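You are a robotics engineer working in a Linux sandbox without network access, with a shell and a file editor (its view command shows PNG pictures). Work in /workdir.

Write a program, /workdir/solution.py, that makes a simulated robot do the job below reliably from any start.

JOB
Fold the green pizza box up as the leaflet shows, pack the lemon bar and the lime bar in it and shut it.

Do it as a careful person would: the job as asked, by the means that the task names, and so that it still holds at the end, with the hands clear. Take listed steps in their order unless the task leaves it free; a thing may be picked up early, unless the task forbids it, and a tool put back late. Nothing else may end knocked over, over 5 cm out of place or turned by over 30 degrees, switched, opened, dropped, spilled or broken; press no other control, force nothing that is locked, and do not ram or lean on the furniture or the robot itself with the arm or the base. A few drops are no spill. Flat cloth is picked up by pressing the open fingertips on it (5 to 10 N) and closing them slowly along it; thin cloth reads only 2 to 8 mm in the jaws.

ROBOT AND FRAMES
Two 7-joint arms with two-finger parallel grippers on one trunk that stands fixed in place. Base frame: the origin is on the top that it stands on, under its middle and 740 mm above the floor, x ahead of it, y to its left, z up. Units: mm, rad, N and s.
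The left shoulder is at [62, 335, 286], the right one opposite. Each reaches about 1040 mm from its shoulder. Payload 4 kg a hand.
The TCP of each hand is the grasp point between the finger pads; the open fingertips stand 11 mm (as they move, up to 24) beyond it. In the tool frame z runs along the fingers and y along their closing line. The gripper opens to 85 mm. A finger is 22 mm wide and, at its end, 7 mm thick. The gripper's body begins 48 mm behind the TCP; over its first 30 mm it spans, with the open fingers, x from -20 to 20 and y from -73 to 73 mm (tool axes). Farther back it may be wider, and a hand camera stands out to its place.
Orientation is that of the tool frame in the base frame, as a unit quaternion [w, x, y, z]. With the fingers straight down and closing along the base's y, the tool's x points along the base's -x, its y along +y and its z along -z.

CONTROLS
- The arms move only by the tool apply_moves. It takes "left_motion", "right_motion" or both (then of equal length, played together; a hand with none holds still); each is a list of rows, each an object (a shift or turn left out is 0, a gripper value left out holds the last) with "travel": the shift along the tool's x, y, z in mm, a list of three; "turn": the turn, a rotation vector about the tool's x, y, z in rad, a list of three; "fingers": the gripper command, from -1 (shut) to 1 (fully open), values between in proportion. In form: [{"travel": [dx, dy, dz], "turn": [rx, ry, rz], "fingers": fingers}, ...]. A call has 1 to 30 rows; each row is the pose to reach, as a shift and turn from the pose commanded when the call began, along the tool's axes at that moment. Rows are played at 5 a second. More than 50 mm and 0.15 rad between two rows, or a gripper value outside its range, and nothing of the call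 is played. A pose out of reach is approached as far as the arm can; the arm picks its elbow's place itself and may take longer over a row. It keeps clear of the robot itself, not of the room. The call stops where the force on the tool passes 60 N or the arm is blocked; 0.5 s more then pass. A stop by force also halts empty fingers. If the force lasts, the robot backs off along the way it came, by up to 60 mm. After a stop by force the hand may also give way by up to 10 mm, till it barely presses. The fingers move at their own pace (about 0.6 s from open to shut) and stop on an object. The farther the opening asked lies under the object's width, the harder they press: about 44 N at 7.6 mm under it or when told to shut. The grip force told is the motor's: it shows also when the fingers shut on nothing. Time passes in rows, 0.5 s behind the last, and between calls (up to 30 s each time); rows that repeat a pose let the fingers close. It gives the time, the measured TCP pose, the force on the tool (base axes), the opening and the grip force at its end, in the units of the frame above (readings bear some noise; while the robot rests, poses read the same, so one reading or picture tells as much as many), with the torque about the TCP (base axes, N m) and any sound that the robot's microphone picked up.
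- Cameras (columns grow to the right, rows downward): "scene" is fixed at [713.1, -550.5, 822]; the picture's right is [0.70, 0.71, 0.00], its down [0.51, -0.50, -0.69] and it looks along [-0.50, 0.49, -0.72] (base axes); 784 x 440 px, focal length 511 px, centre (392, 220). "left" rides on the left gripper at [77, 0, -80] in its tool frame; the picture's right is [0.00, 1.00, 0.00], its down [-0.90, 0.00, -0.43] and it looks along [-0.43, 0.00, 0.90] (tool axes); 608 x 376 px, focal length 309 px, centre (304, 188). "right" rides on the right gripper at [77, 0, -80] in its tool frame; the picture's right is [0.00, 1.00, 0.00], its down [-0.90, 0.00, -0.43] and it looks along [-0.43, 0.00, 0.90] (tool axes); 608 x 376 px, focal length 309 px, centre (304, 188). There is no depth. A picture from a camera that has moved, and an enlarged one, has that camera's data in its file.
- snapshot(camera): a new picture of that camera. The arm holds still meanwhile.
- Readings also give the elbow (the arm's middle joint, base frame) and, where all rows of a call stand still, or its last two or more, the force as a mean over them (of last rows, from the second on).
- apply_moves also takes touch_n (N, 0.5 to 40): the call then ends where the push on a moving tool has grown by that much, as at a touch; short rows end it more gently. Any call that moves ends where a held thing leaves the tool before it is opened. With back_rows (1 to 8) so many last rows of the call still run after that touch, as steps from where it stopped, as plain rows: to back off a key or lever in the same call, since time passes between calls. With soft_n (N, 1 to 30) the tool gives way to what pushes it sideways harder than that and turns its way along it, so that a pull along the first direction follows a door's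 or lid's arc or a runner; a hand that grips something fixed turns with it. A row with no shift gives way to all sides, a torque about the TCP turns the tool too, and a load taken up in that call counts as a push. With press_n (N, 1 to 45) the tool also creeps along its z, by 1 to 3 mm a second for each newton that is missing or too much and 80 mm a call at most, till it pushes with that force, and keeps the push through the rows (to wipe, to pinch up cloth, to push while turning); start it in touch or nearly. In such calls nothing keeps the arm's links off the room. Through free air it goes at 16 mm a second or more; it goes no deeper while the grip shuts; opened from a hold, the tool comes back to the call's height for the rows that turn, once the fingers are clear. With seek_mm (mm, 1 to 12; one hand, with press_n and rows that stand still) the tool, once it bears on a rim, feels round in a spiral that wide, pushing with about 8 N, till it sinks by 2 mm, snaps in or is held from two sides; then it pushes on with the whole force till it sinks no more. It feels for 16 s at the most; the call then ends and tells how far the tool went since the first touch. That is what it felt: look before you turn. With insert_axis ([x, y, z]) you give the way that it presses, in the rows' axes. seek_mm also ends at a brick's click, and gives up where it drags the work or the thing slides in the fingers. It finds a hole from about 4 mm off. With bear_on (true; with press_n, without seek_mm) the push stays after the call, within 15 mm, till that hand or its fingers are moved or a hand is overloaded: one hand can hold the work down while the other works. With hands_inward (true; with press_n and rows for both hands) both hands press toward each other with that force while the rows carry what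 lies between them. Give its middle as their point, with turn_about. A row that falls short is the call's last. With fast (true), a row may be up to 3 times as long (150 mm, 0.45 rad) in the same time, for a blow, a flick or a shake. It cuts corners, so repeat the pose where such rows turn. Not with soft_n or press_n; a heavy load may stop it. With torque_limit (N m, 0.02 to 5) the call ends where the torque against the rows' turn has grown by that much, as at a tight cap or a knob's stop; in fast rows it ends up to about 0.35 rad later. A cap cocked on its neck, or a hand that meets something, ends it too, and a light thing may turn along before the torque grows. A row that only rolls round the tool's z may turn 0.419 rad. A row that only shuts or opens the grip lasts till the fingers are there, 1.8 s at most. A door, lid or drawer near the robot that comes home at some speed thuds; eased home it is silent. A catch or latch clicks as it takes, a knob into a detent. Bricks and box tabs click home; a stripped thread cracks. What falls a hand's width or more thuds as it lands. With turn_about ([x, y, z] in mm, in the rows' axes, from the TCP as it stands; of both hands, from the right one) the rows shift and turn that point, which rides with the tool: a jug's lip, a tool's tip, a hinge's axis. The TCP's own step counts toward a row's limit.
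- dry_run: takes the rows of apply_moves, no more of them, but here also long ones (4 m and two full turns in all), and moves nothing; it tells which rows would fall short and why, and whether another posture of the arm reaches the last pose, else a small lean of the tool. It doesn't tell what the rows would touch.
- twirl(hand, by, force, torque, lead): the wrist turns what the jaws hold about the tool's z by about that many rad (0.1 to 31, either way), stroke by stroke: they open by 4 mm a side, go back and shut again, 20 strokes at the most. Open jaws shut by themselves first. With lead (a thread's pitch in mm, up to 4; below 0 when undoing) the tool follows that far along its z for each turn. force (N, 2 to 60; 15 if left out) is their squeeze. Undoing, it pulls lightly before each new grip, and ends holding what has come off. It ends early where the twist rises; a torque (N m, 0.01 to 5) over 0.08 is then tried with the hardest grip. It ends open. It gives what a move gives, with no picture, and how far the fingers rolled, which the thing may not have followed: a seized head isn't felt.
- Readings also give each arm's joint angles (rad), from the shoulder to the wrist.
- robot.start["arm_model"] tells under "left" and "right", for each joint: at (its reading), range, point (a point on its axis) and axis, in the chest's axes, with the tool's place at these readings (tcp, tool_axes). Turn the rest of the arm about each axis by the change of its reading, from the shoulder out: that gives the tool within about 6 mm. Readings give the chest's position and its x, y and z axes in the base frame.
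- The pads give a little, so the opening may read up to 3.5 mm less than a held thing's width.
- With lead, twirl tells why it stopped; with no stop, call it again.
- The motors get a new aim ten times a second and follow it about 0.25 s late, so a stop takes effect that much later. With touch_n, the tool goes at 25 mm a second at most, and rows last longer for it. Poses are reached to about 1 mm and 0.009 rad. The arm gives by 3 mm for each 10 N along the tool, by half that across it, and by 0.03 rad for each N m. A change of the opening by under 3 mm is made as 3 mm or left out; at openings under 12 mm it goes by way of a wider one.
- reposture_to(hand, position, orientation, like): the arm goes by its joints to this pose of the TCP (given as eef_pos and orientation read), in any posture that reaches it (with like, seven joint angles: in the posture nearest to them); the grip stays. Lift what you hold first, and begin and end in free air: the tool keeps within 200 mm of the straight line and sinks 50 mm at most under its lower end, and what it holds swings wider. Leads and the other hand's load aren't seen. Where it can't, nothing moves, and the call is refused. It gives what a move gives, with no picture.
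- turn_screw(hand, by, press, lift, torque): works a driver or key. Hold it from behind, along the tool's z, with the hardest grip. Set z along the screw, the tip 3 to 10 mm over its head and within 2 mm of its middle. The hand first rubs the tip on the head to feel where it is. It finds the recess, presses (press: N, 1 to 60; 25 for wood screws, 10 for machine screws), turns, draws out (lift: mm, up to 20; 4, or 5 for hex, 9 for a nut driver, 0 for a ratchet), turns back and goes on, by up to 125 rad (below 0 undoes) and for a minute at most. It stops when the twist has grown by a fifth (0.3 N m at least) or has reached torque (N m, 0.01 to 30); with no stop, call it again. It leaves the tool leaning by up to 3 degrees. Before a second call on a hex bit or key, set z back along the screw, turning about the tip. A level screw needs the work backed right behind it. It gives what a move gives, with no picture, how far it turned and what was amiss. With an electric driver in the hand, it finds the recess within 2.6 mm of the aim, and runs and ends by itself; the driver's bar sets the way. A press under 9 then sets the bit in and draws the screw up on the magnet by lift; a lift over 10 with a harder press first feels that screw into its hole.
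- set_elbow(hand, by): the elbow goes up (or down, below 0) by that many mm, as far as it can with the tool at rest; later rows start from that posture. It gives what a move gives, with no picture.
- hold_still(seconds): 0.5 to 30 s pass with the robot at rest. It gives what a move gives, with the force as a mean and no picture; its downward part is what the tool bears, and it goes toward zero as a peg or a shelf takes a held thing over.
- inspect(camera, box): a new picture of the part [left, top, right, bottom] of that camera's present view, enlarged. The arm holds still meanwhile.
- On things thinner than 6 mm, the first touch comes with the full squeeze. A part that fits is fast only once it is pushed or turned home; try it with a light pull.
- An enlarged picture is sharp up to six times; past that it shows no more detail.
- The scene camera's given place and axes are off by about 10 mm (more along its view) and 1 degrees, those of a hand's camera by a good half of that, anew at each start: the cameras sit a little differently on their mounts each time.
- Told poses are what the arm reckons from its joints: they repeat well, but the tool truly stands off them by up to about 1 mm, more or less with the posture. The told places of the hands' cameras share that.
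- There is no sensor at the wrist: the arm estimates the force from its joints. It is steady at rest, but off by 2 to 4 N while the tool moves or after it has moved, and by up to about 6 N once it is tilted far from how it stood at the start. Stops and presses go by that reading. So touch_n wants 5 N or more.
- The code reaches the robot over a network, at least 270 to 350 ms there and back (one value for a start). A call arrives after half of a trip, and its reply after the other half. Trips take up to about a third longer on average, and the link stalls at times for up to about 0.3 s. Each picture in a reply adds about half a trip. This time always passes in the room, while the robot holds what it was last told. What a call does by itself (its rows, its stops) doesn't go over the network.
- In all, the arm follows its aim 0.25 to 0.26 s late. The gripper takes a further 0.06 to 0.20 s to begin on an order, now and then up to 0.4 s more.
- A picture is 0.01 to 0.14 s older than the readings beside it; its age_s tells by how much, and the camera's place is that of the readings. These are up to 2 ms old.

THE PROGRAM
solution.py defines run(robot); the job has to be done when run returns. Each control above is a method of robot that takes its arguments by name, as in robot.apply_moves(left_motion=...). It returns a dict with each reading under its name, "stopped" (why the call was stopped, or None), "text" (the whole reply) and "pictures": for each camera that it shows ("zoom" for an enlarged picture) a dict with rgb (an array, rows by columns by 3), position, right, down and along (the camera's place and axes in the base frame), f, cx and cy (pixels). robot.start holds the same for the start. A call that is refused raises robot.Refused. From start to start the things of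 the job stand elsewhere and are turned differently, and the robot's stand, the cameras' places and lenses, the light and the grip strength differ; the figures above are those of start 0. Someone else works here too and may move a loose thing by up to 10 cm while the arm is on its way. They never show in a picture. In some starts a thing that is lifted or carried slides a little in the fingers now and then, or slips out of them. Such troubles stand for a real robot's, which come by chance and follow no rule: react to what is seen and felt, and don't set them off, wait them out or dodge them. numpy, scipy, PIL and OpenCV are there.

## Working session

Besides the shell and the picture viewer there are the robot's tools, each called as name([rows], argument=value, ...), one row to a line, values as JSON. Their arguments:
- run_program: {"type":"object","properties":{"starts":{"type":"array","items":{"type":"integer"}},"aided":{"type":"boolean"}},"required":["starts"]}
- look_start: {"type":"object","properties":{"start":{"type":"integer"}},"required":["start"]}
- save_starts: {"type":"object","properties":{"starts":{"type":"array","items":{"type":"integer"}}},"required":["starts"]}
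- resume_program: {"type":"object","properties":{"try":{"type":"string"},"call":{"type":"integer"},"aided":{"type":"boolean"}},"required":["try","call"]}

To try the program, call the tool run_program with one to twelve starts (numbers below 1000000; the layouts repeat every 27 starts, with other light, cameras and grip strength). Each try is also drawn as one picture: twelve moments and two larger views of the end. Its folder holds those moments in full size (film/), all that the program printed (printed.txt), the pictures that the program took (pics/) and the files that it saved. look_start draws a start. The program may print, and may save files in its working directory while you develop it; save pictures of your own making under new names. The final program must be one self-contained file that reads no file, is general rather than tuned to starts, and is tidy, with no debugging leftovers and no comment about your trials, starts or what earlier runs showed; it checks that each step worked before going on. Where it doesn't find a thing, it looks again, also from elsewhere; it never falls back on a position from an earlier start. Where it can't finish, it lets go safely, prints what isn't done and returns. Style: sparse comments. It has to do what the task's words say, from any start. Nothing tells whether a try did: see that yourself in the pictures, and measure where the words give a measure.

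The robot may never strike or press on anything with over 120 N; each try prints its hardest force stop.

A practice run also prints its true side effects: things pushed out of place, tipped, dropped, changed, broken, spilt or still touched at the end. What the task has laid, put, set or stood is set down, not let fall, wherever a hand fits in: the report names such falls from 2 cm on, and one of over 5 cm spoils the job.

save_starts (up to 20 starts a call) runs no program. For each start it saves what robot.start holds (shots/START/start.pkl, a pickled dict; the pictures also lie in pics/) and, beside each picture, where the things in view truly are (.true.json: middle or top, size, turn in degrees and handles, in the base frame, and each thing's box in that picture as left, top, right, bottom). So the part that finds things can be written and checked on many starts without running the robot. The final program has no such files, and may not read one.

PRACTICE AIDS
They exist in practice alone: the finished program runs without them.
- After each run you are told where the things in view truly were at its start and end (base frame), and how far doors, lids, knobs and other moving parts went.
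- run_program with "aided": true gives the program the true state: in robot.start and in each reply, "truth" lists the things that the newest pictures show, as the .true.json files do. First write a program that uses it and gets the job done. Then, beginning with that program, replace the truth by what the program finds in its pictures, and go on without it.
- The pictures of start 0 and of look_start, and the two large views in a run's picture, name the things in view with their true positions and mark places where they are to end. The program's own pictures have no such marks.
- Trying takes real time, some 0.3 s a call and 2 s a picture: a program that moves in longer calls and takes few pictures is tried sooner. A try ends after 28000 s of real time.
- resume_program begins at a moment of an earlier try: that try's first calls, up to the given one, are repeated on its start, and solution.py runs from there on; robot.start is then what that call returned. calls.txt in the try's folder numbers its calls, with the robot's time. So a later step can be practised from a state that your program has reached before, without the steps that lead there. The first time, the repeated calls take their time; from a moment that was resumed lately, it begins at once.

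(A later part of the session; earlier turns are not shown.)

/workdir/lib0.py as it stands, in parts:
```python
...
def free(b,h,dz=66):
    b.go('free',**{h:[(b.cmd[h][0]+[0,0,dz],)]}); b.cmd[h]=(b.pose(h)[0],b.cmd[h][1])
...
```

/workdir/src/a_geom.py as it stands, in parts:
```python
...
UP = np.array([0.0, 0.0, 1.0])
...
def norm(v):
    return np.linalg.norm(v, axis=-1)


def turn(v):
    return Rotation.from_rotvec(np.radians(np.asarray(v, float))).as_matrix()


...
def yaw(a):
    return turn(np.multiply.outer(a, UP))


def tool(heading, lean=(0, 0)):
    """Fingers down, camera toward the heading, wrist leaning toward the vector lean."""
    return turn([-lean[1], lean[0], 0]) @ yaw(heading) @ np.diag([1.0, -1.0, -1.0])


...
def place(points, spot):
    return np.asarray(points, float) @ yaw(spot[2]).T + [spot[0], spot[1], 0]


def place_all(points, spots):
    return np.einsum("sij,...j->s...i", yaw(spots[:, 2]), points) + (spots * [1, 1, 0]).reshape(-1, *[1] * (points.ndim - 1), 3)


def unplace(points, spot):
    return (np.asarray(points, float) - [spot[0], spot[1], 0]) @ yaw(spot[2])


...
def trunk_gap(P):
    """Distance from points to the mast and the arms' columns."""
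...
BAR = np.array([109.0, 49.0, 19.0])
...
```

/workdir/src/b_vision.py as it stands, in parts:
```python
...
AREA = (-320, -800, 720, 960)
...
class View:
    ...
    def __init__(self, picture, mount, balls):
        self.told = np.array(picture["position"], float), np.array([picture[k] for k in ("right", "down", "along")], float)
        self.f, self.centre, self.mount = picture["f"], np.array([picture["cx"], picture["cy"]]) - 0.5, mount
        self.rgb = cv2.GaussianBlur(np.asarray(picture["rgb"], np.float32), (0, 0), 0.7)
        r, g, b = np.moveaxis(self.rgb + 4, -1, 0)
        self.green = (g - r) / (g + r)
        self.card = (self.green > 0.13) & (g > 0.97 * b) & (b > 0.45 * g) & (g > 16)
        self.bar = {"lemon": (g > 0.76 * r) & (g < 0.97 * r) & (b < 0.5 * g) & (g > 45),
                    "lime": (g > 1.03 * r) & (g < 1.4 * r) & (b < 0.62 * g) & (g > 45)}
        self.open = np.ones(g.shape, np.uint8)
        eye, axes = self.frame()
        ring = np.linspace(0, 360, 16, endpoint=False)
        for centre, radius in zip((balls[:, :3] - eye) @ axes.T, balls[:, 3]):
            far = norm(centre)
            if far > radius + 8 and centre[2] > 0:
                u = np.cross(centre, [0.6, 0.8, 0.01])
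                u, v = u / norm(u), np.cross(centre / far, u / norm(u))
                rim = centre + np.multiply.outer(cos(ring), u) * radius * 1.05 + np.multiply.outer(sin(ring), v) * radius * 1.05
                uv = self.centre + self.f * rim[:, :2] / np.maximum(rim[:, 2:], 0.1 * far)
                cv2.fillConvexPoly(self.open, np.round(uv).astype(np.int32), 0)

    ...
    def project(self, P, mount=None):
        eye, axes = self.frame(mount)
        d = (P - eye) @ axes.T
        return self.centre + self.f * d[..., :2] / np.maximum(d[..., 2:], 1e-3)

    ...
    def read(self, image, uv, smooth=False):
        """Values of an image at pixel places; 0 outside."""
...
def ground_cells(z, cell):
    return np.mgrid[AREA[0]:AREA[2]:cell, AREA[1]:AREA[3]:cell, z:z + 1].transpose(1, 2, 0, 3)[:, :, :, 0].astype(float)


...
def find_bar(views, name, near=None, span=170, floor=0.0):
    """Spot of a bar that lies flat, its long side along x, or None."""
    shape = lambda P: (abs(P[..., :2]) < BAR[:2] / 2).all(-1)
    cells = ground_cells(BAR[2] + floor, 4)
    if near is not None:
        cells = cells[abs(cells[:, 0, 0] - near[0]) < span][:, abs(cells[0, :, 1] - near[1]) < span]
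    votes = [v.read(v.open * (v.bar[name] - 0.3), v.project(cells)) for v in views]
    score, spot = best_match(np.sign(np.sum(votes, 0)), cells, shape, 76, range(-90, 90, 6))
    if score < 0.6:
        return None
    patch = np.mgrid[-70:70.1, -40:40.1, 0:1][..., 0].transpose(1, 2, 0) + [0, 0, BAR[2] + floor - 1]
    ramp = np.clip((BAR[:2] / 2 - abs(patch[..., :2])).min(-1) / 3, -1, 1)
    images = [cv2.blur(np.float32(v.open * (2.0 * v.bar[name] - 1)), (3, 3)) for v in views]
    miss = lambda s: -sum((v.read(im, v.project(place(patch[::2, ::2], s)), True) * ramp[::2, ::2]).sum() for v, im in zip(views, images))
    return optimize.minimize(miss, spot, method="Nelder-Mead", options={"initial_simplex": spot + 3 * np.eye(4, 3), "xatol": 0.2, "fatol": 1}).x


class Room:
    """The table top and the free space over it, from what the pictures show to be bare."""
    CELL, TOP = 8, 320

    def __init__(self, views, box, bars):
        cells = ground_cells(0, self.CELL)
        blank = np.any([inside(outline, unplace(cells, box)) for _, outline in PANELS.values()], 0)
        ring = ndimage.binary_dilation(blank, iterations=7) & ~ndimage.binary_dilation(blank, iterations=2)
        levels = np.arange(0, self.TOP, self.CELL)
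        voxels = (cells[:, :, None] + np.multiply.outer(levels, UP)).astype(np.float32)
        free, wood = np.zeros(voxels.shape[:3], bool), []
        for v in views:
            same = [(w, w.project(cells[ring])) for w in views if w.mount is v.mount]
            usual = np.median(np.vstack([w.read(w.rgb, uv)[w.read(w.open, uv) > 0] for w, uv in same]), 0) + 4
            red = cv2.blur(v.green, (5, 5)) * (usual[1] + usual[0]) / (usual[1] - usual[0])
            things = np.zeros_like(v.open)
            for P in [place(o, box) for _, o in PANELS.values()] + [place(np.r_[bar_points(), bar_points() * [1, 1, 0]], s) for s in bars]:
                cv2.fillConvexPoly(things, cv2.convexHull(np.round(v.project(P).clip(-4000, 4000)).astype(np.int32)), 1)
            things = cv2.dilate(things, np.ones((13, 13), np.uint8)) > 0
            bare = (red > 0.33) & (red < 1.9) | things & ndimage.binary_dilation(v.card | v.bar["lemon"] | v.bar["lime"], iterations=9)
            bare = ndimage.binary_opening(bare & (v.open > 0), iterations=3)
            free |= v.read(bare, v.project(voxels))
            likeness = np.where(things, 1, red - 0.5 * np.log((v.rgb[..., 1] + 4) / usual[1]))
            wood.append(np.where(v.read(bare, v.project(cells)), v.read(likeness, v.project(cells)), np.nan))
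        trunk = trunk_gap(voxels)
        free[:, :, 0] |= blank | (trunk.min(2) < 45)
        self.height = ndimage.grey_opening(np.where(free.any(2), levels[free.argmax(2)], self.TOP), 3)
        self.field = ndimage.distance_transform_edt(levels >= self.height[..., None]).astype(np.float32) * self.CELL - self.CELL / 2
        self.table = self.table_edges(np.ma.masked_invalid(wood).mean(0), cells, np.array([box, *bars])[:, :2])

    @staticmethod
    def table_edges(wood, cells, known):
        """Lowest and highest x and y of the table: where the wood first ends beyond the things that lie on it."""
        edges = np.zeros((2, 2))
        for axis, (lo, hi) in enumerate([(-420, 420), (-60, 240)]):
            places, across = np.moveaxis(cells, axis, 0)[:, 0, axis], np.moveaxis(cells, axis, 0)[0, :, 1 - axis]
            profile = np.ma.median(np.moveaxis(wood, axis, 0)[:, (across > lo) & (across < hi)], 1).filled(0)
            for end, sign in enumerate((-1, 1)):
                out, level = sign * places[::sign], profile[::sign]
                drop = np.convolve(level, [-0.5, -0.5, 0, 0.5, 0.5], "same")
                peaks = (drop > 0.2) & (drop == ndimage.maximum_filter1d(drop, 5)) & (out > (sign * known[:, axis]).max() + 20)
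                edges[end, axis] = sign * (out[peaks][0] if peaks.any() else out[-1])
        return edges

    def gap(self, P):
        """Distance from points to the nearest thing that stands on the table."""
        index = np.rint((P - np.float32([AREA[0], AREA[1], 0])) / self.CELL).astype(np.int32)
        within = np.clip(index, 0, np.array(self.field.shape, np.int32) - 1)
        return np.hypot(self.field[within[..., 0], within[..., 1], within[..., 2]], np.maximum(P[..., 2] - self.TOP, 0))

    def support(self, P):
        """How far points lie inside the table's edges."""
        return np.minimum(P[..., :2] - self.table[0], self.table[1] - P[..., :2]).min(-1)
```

View /workdir/v/m.png

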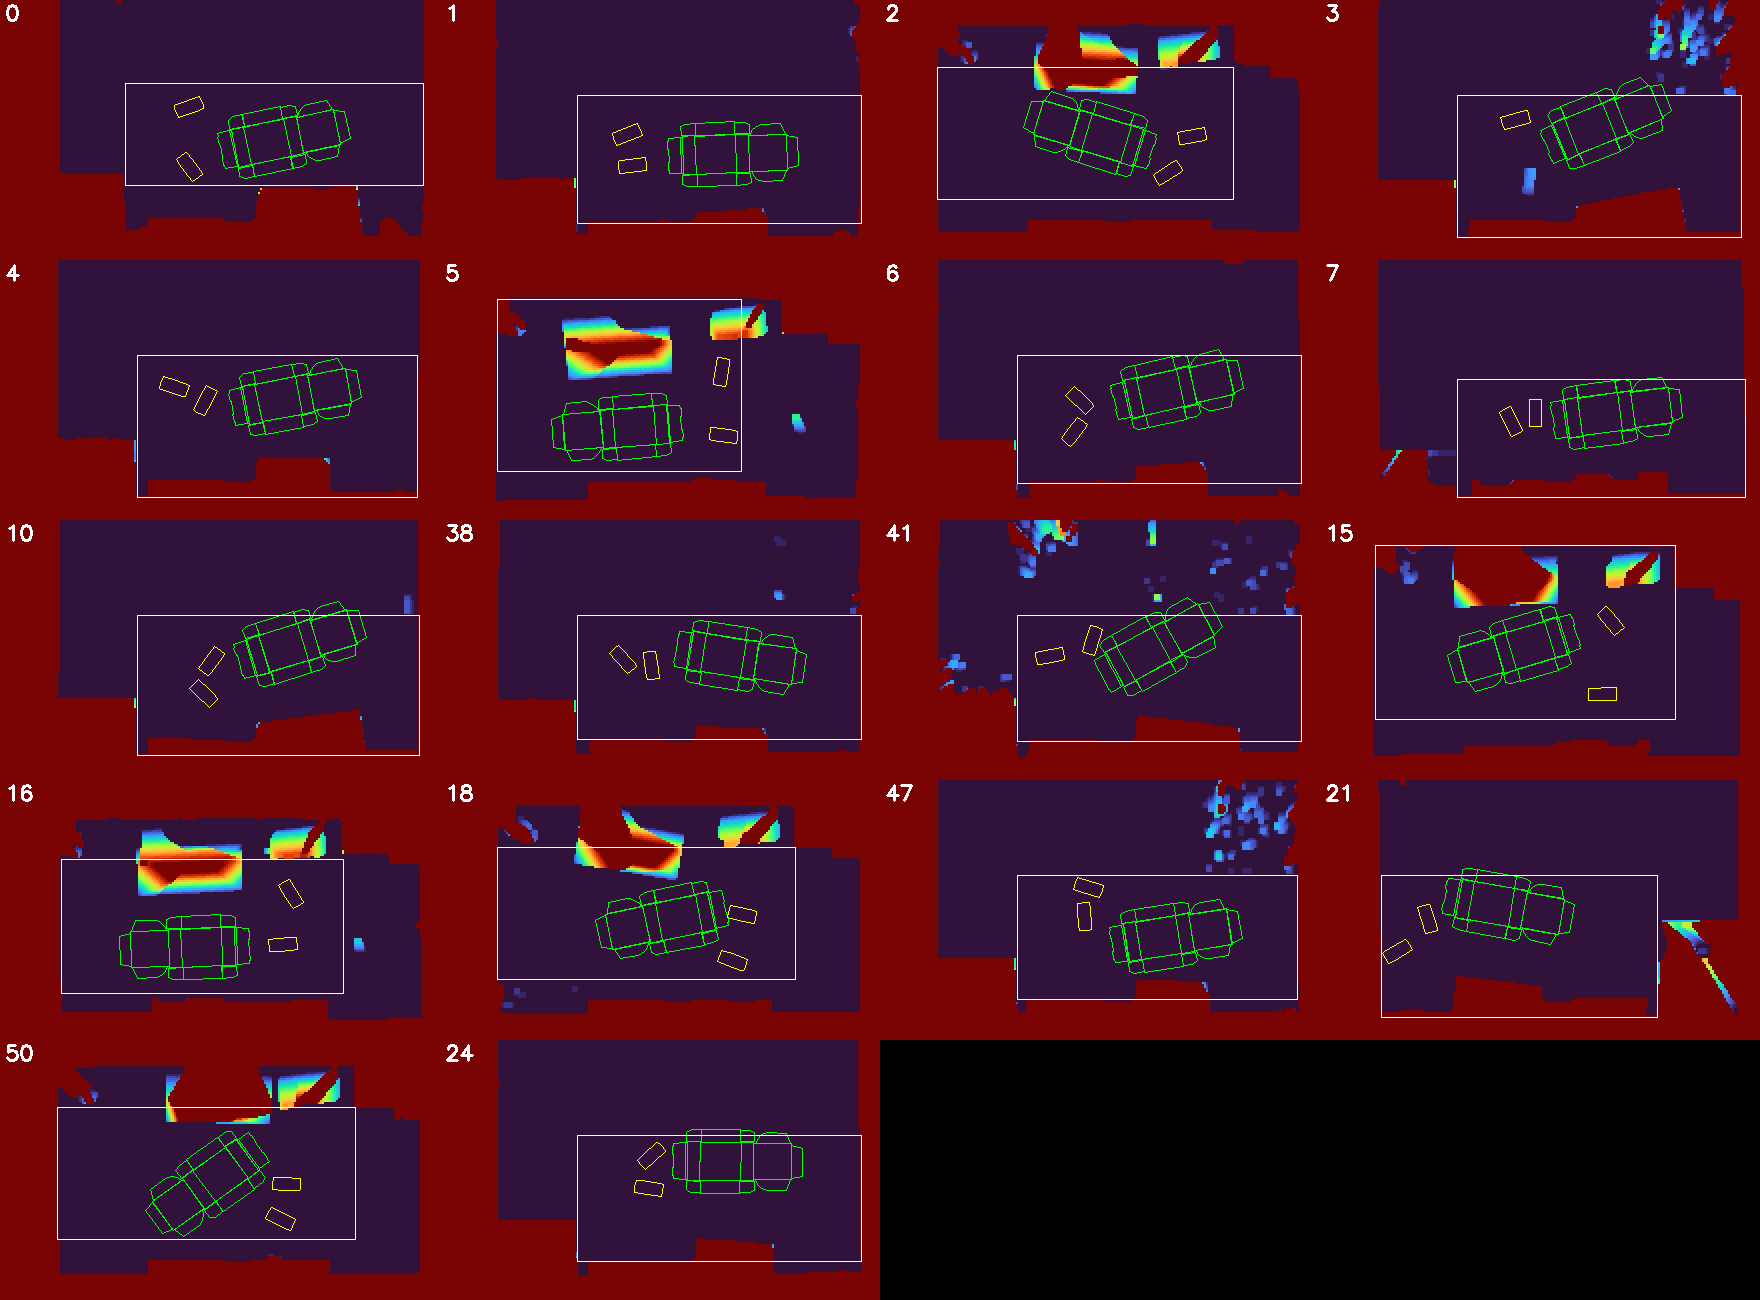

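```bash
cd /workdir; python - <<'E'
s=open('src/b_vision.py').read()
s=s.replace('''(g > 0.97 * b) & (b > 0.45 * g) & (g > 16)''','''(g > 0.97 * b) & (b > 0.75 * r) & (g > 16)''')
s=s.replace('''"lime": (g > 1.03 * r) & (g < 1.4 * r) & (b < 0.62 * g) & (g > 45)}''','''"lime": (g > 1.03 * r) & (g < 1.4 * r) & (r > 1.04 * b) & (g > 1.16 * b) & (g > 45)}''')
a=s.index("    patch = np.mgrid[-70"); b=s.index("class Room")
s=s[:a]+'''    patch = np.mgrid[-70:70.1:2, -40:40.1:2, floor + 7:floor + 19:11].reshape(3, -1).T
    ramp = np.clip((BAR[:2] / 2 - abs(patch[:, :2])).min(-1) / 3, -1, 1)
    images = [cv2.blur(np.float32(v.open * (2.0 * v.bar[name] - 1)), (3, 3)) for v in views]
    miss = lambda s: -sum(v.read(image, v.project(place(patch, s)), True) @ ramp for v, image in zip(views, images))
    return optimize.minimize(miss, spot, method="Nelder-Mead", options={"initial_simplex": spot + 3 * np.eye(4, 3), "xatol": 0.2, "fatol": 1}).x


'''+s[b:]
a=s.index("        trunk = trunk_gap(voxels)"); b=s.index("    @staticmethod")
s=s[:a]+'''        self.table = self.table_edges(np.ma.masked_invalid(wood).mean(0), cells, np.array([box, *bars])[:, :2])
        free[:, :, 0] |= blank | (trunk_gap(cells + 80 * UP) < 45)
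        height = np.where(free.any(2), levels[free.argmax(2)], self.TOP)
        self.build(np.where(self.support(cells) > 0, ndimage.grey_opening(height, 3), ndimage.grey_opening(height, 9)))

    def build(self, height):
        cells, levels = ground_cells(0, self.CELL), np.arange(0, 800, self.CELL)
        self.height = height
        self.field = (ndimage.distance_transform_edt(levels >= height[..., None]).astype(np.float32) - 0.5) * self.CELL
        self.flat = self.field[:, :, :1].copy()
        for k, z in enumerate(levels):
            self.field[:, :, k] = np.minimum(self.field[:, :, k], trunk_gap(cells + z * UP))

'''+s[b:]
a=s.index("    def gap(self, P)"); b=s.index("    def support")
s=s[:a]+'''    def gap(self, P, flat=False):
        """Distance from points to the nearest standing thing; flat card passes under the robot's own feet."""
        field = self.flat if flat else self.field
        index = np.rint((P - [AREA[0], AREA[1], 0]) / self.CELL).astype(np.int32)
        return field.ravel()[np.ravel_multi_index(np.moveaxis(index, -1, 0), field.shape, mode="clip")]

'''+s[b:]
open('src/b_vision.py','w').write(s)

s=open('src/a_geom.py').read()
s=s.replace('''    return turn([-lean[1], lean[0], 0]) @ yaw(heading) @ np.diag([1.0, -1.0, -1.0])''','''    return turn(np.asarray(lean, float) @ [[0, 1, 0], [-1, 0, 0]]) @ yaw(heading) @ np.diag([1.0, -1.0, -1.0])''')
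s=s.replace('''    return Rotation.from_rotvec(np.radians(np.asarray(v, float))).as_matrix()''','''    return Rotation.from_rotvec(np.radians(np.reshape(v, (-1, 3)))).as_matrix().reshape(np.shape(v) + (3,))''')
s=s.replace('''    return np.linalg.norm(v, axis=-1)''','''    return np.sqrt(np.einsum("...i,...i->...", v, v))''')
a=s.index("def place_all"); b=s.index("def unplace")
s=s[:a]+'''def place_all(points, spots):
    moved = points.reshape(-1, 3) @ yaw(spots[:, 2]).swapaxes(1, 2) + (spots * [1, 1, 0])[:, None]
    return moved.reshape(len(spots), *points.shape)


'''+s[b:]
open('src/a_geom.py','w').write(s)
E
python t3.py | cut -c1-60
```

```text
 0 [ 1.52 -1.06] -0.1 [ 2.26 -2.28] -0.6 0.9 1.2 [ -24.  384
 1 [ 2.25 -0.96] 0.3 [-1.48 -1.83] -0.3 0.9 1.2 [-176.  336.
 2 [-1.57  0.09] -0.8 [-0.52 -0.7 ] 0.3 1.1 1.0 [ -80.  448.
 3 [ 1.38 -1.38] 0.3 [-0.26 -0.65] 0.2 0.8 1.0 [-232.  336. 
 4 [2.02 0.63] -0.3 [1.29 0.54] -0.5 0.9 1.1 [-232.  336. -7
 5 [-3.52  2.52] -1.2 [-0.94  1.09] -0.8 0.9 1.1 [-128.  560
 6 [-0.34 -0.27] 0.5 [-0.83 -0.76] 0.3 0.8 1.1 [-176.  336. 
 7 [ 1.38 -0.86] 0.3 [-1.48 -1.1 ] 1.1 0.8 1.2 [-232.  240. 
10 [3.16 0.62] -0.7 [ 0.54 -0.16] -0.8 1.0 1.3 [-224.  336. 
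38 [ 0.78 -0.12] -0.1 [-1.21  1.26] -0.1 0.9 1.1 [-160.  336
41 [3.1  0.83] -0.5 [ 0.45 -0.98] -0.0 0.8 1.2 [-168.  336. 
15 [-3.23 -1.33] -1.5 [-1.69 -1.81] 0.2 1.0 1.2 [ -80.  616.
16 [-0.76  0.66] 0.7 [-1.04 -0.54] 0.3 0.9 1.2 [-136.  400. 
18 [-1.57  1.88] -0.3 [-1.13  0.46] 0.4 1.0 1.0 [ -80.  448.
47 [ 0.46 -1.25] 0.2 [-1.45 -0.55] -0.6 0.9 1.2 [-160.  336.
21 [0.65 1.69] 0.9 [-0.72 -1.93] 0.8 0.9 1.2 [-232.  336. -3
50 [ 1.15 -2.78] -0.8 [ 0.55 -0.85] 0.4 1.0 1.3 [ -80.  448.
24 [-0.45 -2.24] 0.3 [-1.03 -2.35] 0.1 0.9 1.3 [-168.  336. 
```

```bash
cd /workdir; tail -12 runs/037_start26/printed.txt | cut -c1-200; tail -40 runs/043_start26/printed.txt | grep -v '^\(left\|right\|chest\|time\)' | cut -c1-200 | tail -22; tail -14 runs/056_start26/printed.txt | cut -c1-160
```

```text
      T: pizza box=[213, -128, 2]y179 WT=77 IW=93 BW=1
[249] home |L e(1 -6 -2) w0 F(3 -15 -6) |R F(-4 3 34)
      T: pizza box=[213, -127, 2]y179 WT=75 IW=96
[250] drop |L e(1 -6 4) w0 F(2 -11 7) |R F(-4 3 35)
      T: pizza box=[213, -127, 1]y178 WT=74 IW=98
[251] drop |L e(0 -7 4) w0 F(0 -14 8) |R F(-4 3 35)
[252] drop |L e(1 -7 4) w0 F(2 -15 9) |R F(-4 3 36)
      T: IW=99 WT=73
[253] drop |L e(0 -7 4) w0 F(1 -13 8) |R F(-4 4 35)
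      T: IW=100
[256] off |L e(0 2 -3) w0 F(0 -1 -1) |R F(-3 4 34)
      T: IW=57 LS=87 WT=46 FW=51 LFE=85
[296] in |L e(0 0 0) w32 F(0 -3 0) |R F(-3 1 0)
[298] pinch |L e(0 0 0) w12 F(0 -3 1) |R F(-3 1 0)
[299] pinch |L e(0 -1 0) w9 F(0 -3 0) |R F(-3 1 0)
      T: pizza box=[214, -127, 2]y178 IW=110
[302] top |L F(0 -3 0) |R e(1 0 1) w0 F(-1 -2 5)
[303] top |L F(0 -2 0) |R e(1 0 5) w0 F(-3 -4 14)
      T: BW=-0
[304] top |L F(0 -2 0) |R e(1 0 8) w0 F(-4 -5 20)
      T: pizza box=[214, -127, 2]y178t1 WT=76 IW=104 LS=89 BW=-1
[305] top |L F(1 -2 0) |R e(1 0 11) w0 F(-3 -5 29) heard: click, click
      T: WT=81 IW=100 L=-0
[307] pinch |L e(0 -1 0) w10 F(2 -3 1) |R F(-4 -6 29)
      T: pizza box=[214, -127, 2]y178 BW=-0
[308] open |L e(0 0 0) w14 F(1 -3 0) |R F(-4 -4 28)
      T: pizza box=[214, -127, 3]y178t1 WT=83 IW=97 BW=-1
[310] open |L e(0 0 0) w32 F(1 -2 1) |R F(-4 -4 28)
      T: IW=96
[311] up |L F(1 -2 1) |R e(0 -1 1) w0 F(-1 0 -1)
      T: pizza box=[214, -127, 2]y178 BW=-0 L=0
[313] up |L e(0 0 0) w32 F(2 -2 -1) |R F(-1 0 -1)
      T: pizza box=[200, 39, 14]y-179t9 lemon bar=[168, 39, 25]y-179t9 L=-1
[480] in |L F(0 1 0) |R e(0 -1 0) w0 F(-3 -6 0)
      T: pizza box=[199, 40, 13]y-179t8 lemon bar=[168, 41, 25]y-179t8
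[481] untilt |L e(-1 0 -1) w10 F(2 0 0) |R F(-3 -4 -1)
      T: pizza box=[199, 38, 2]y-179 lemon bar=[168, 37, 13]y-179 L=7
[486] raise |L F(2 -1 -1) |R e(2 0 0) w0 F(-2 -2 -1)
      T: pizza box=[200, 37, 2]y-179 lemon bar=[168, 36, 13]y-179 L=11 BW=89
[491] wait5 |L F(2 -1 -1) |R F(-3 -2 -1)
      T: L=9 BW=90
[495] back |L F(2 -1 -1) |R e(0 0 0) w0 F(-1 0 1)
      T: pizza box=[200, 37, 2]y-180 L=0
[496] wait1 |L F(2 -1 -1) |R F(-1 0 1)
[499] open |L e(0 0 -1) w30 F(0 0 0) |R F(-1 0 1)
      T: WT=79 BW=40
```

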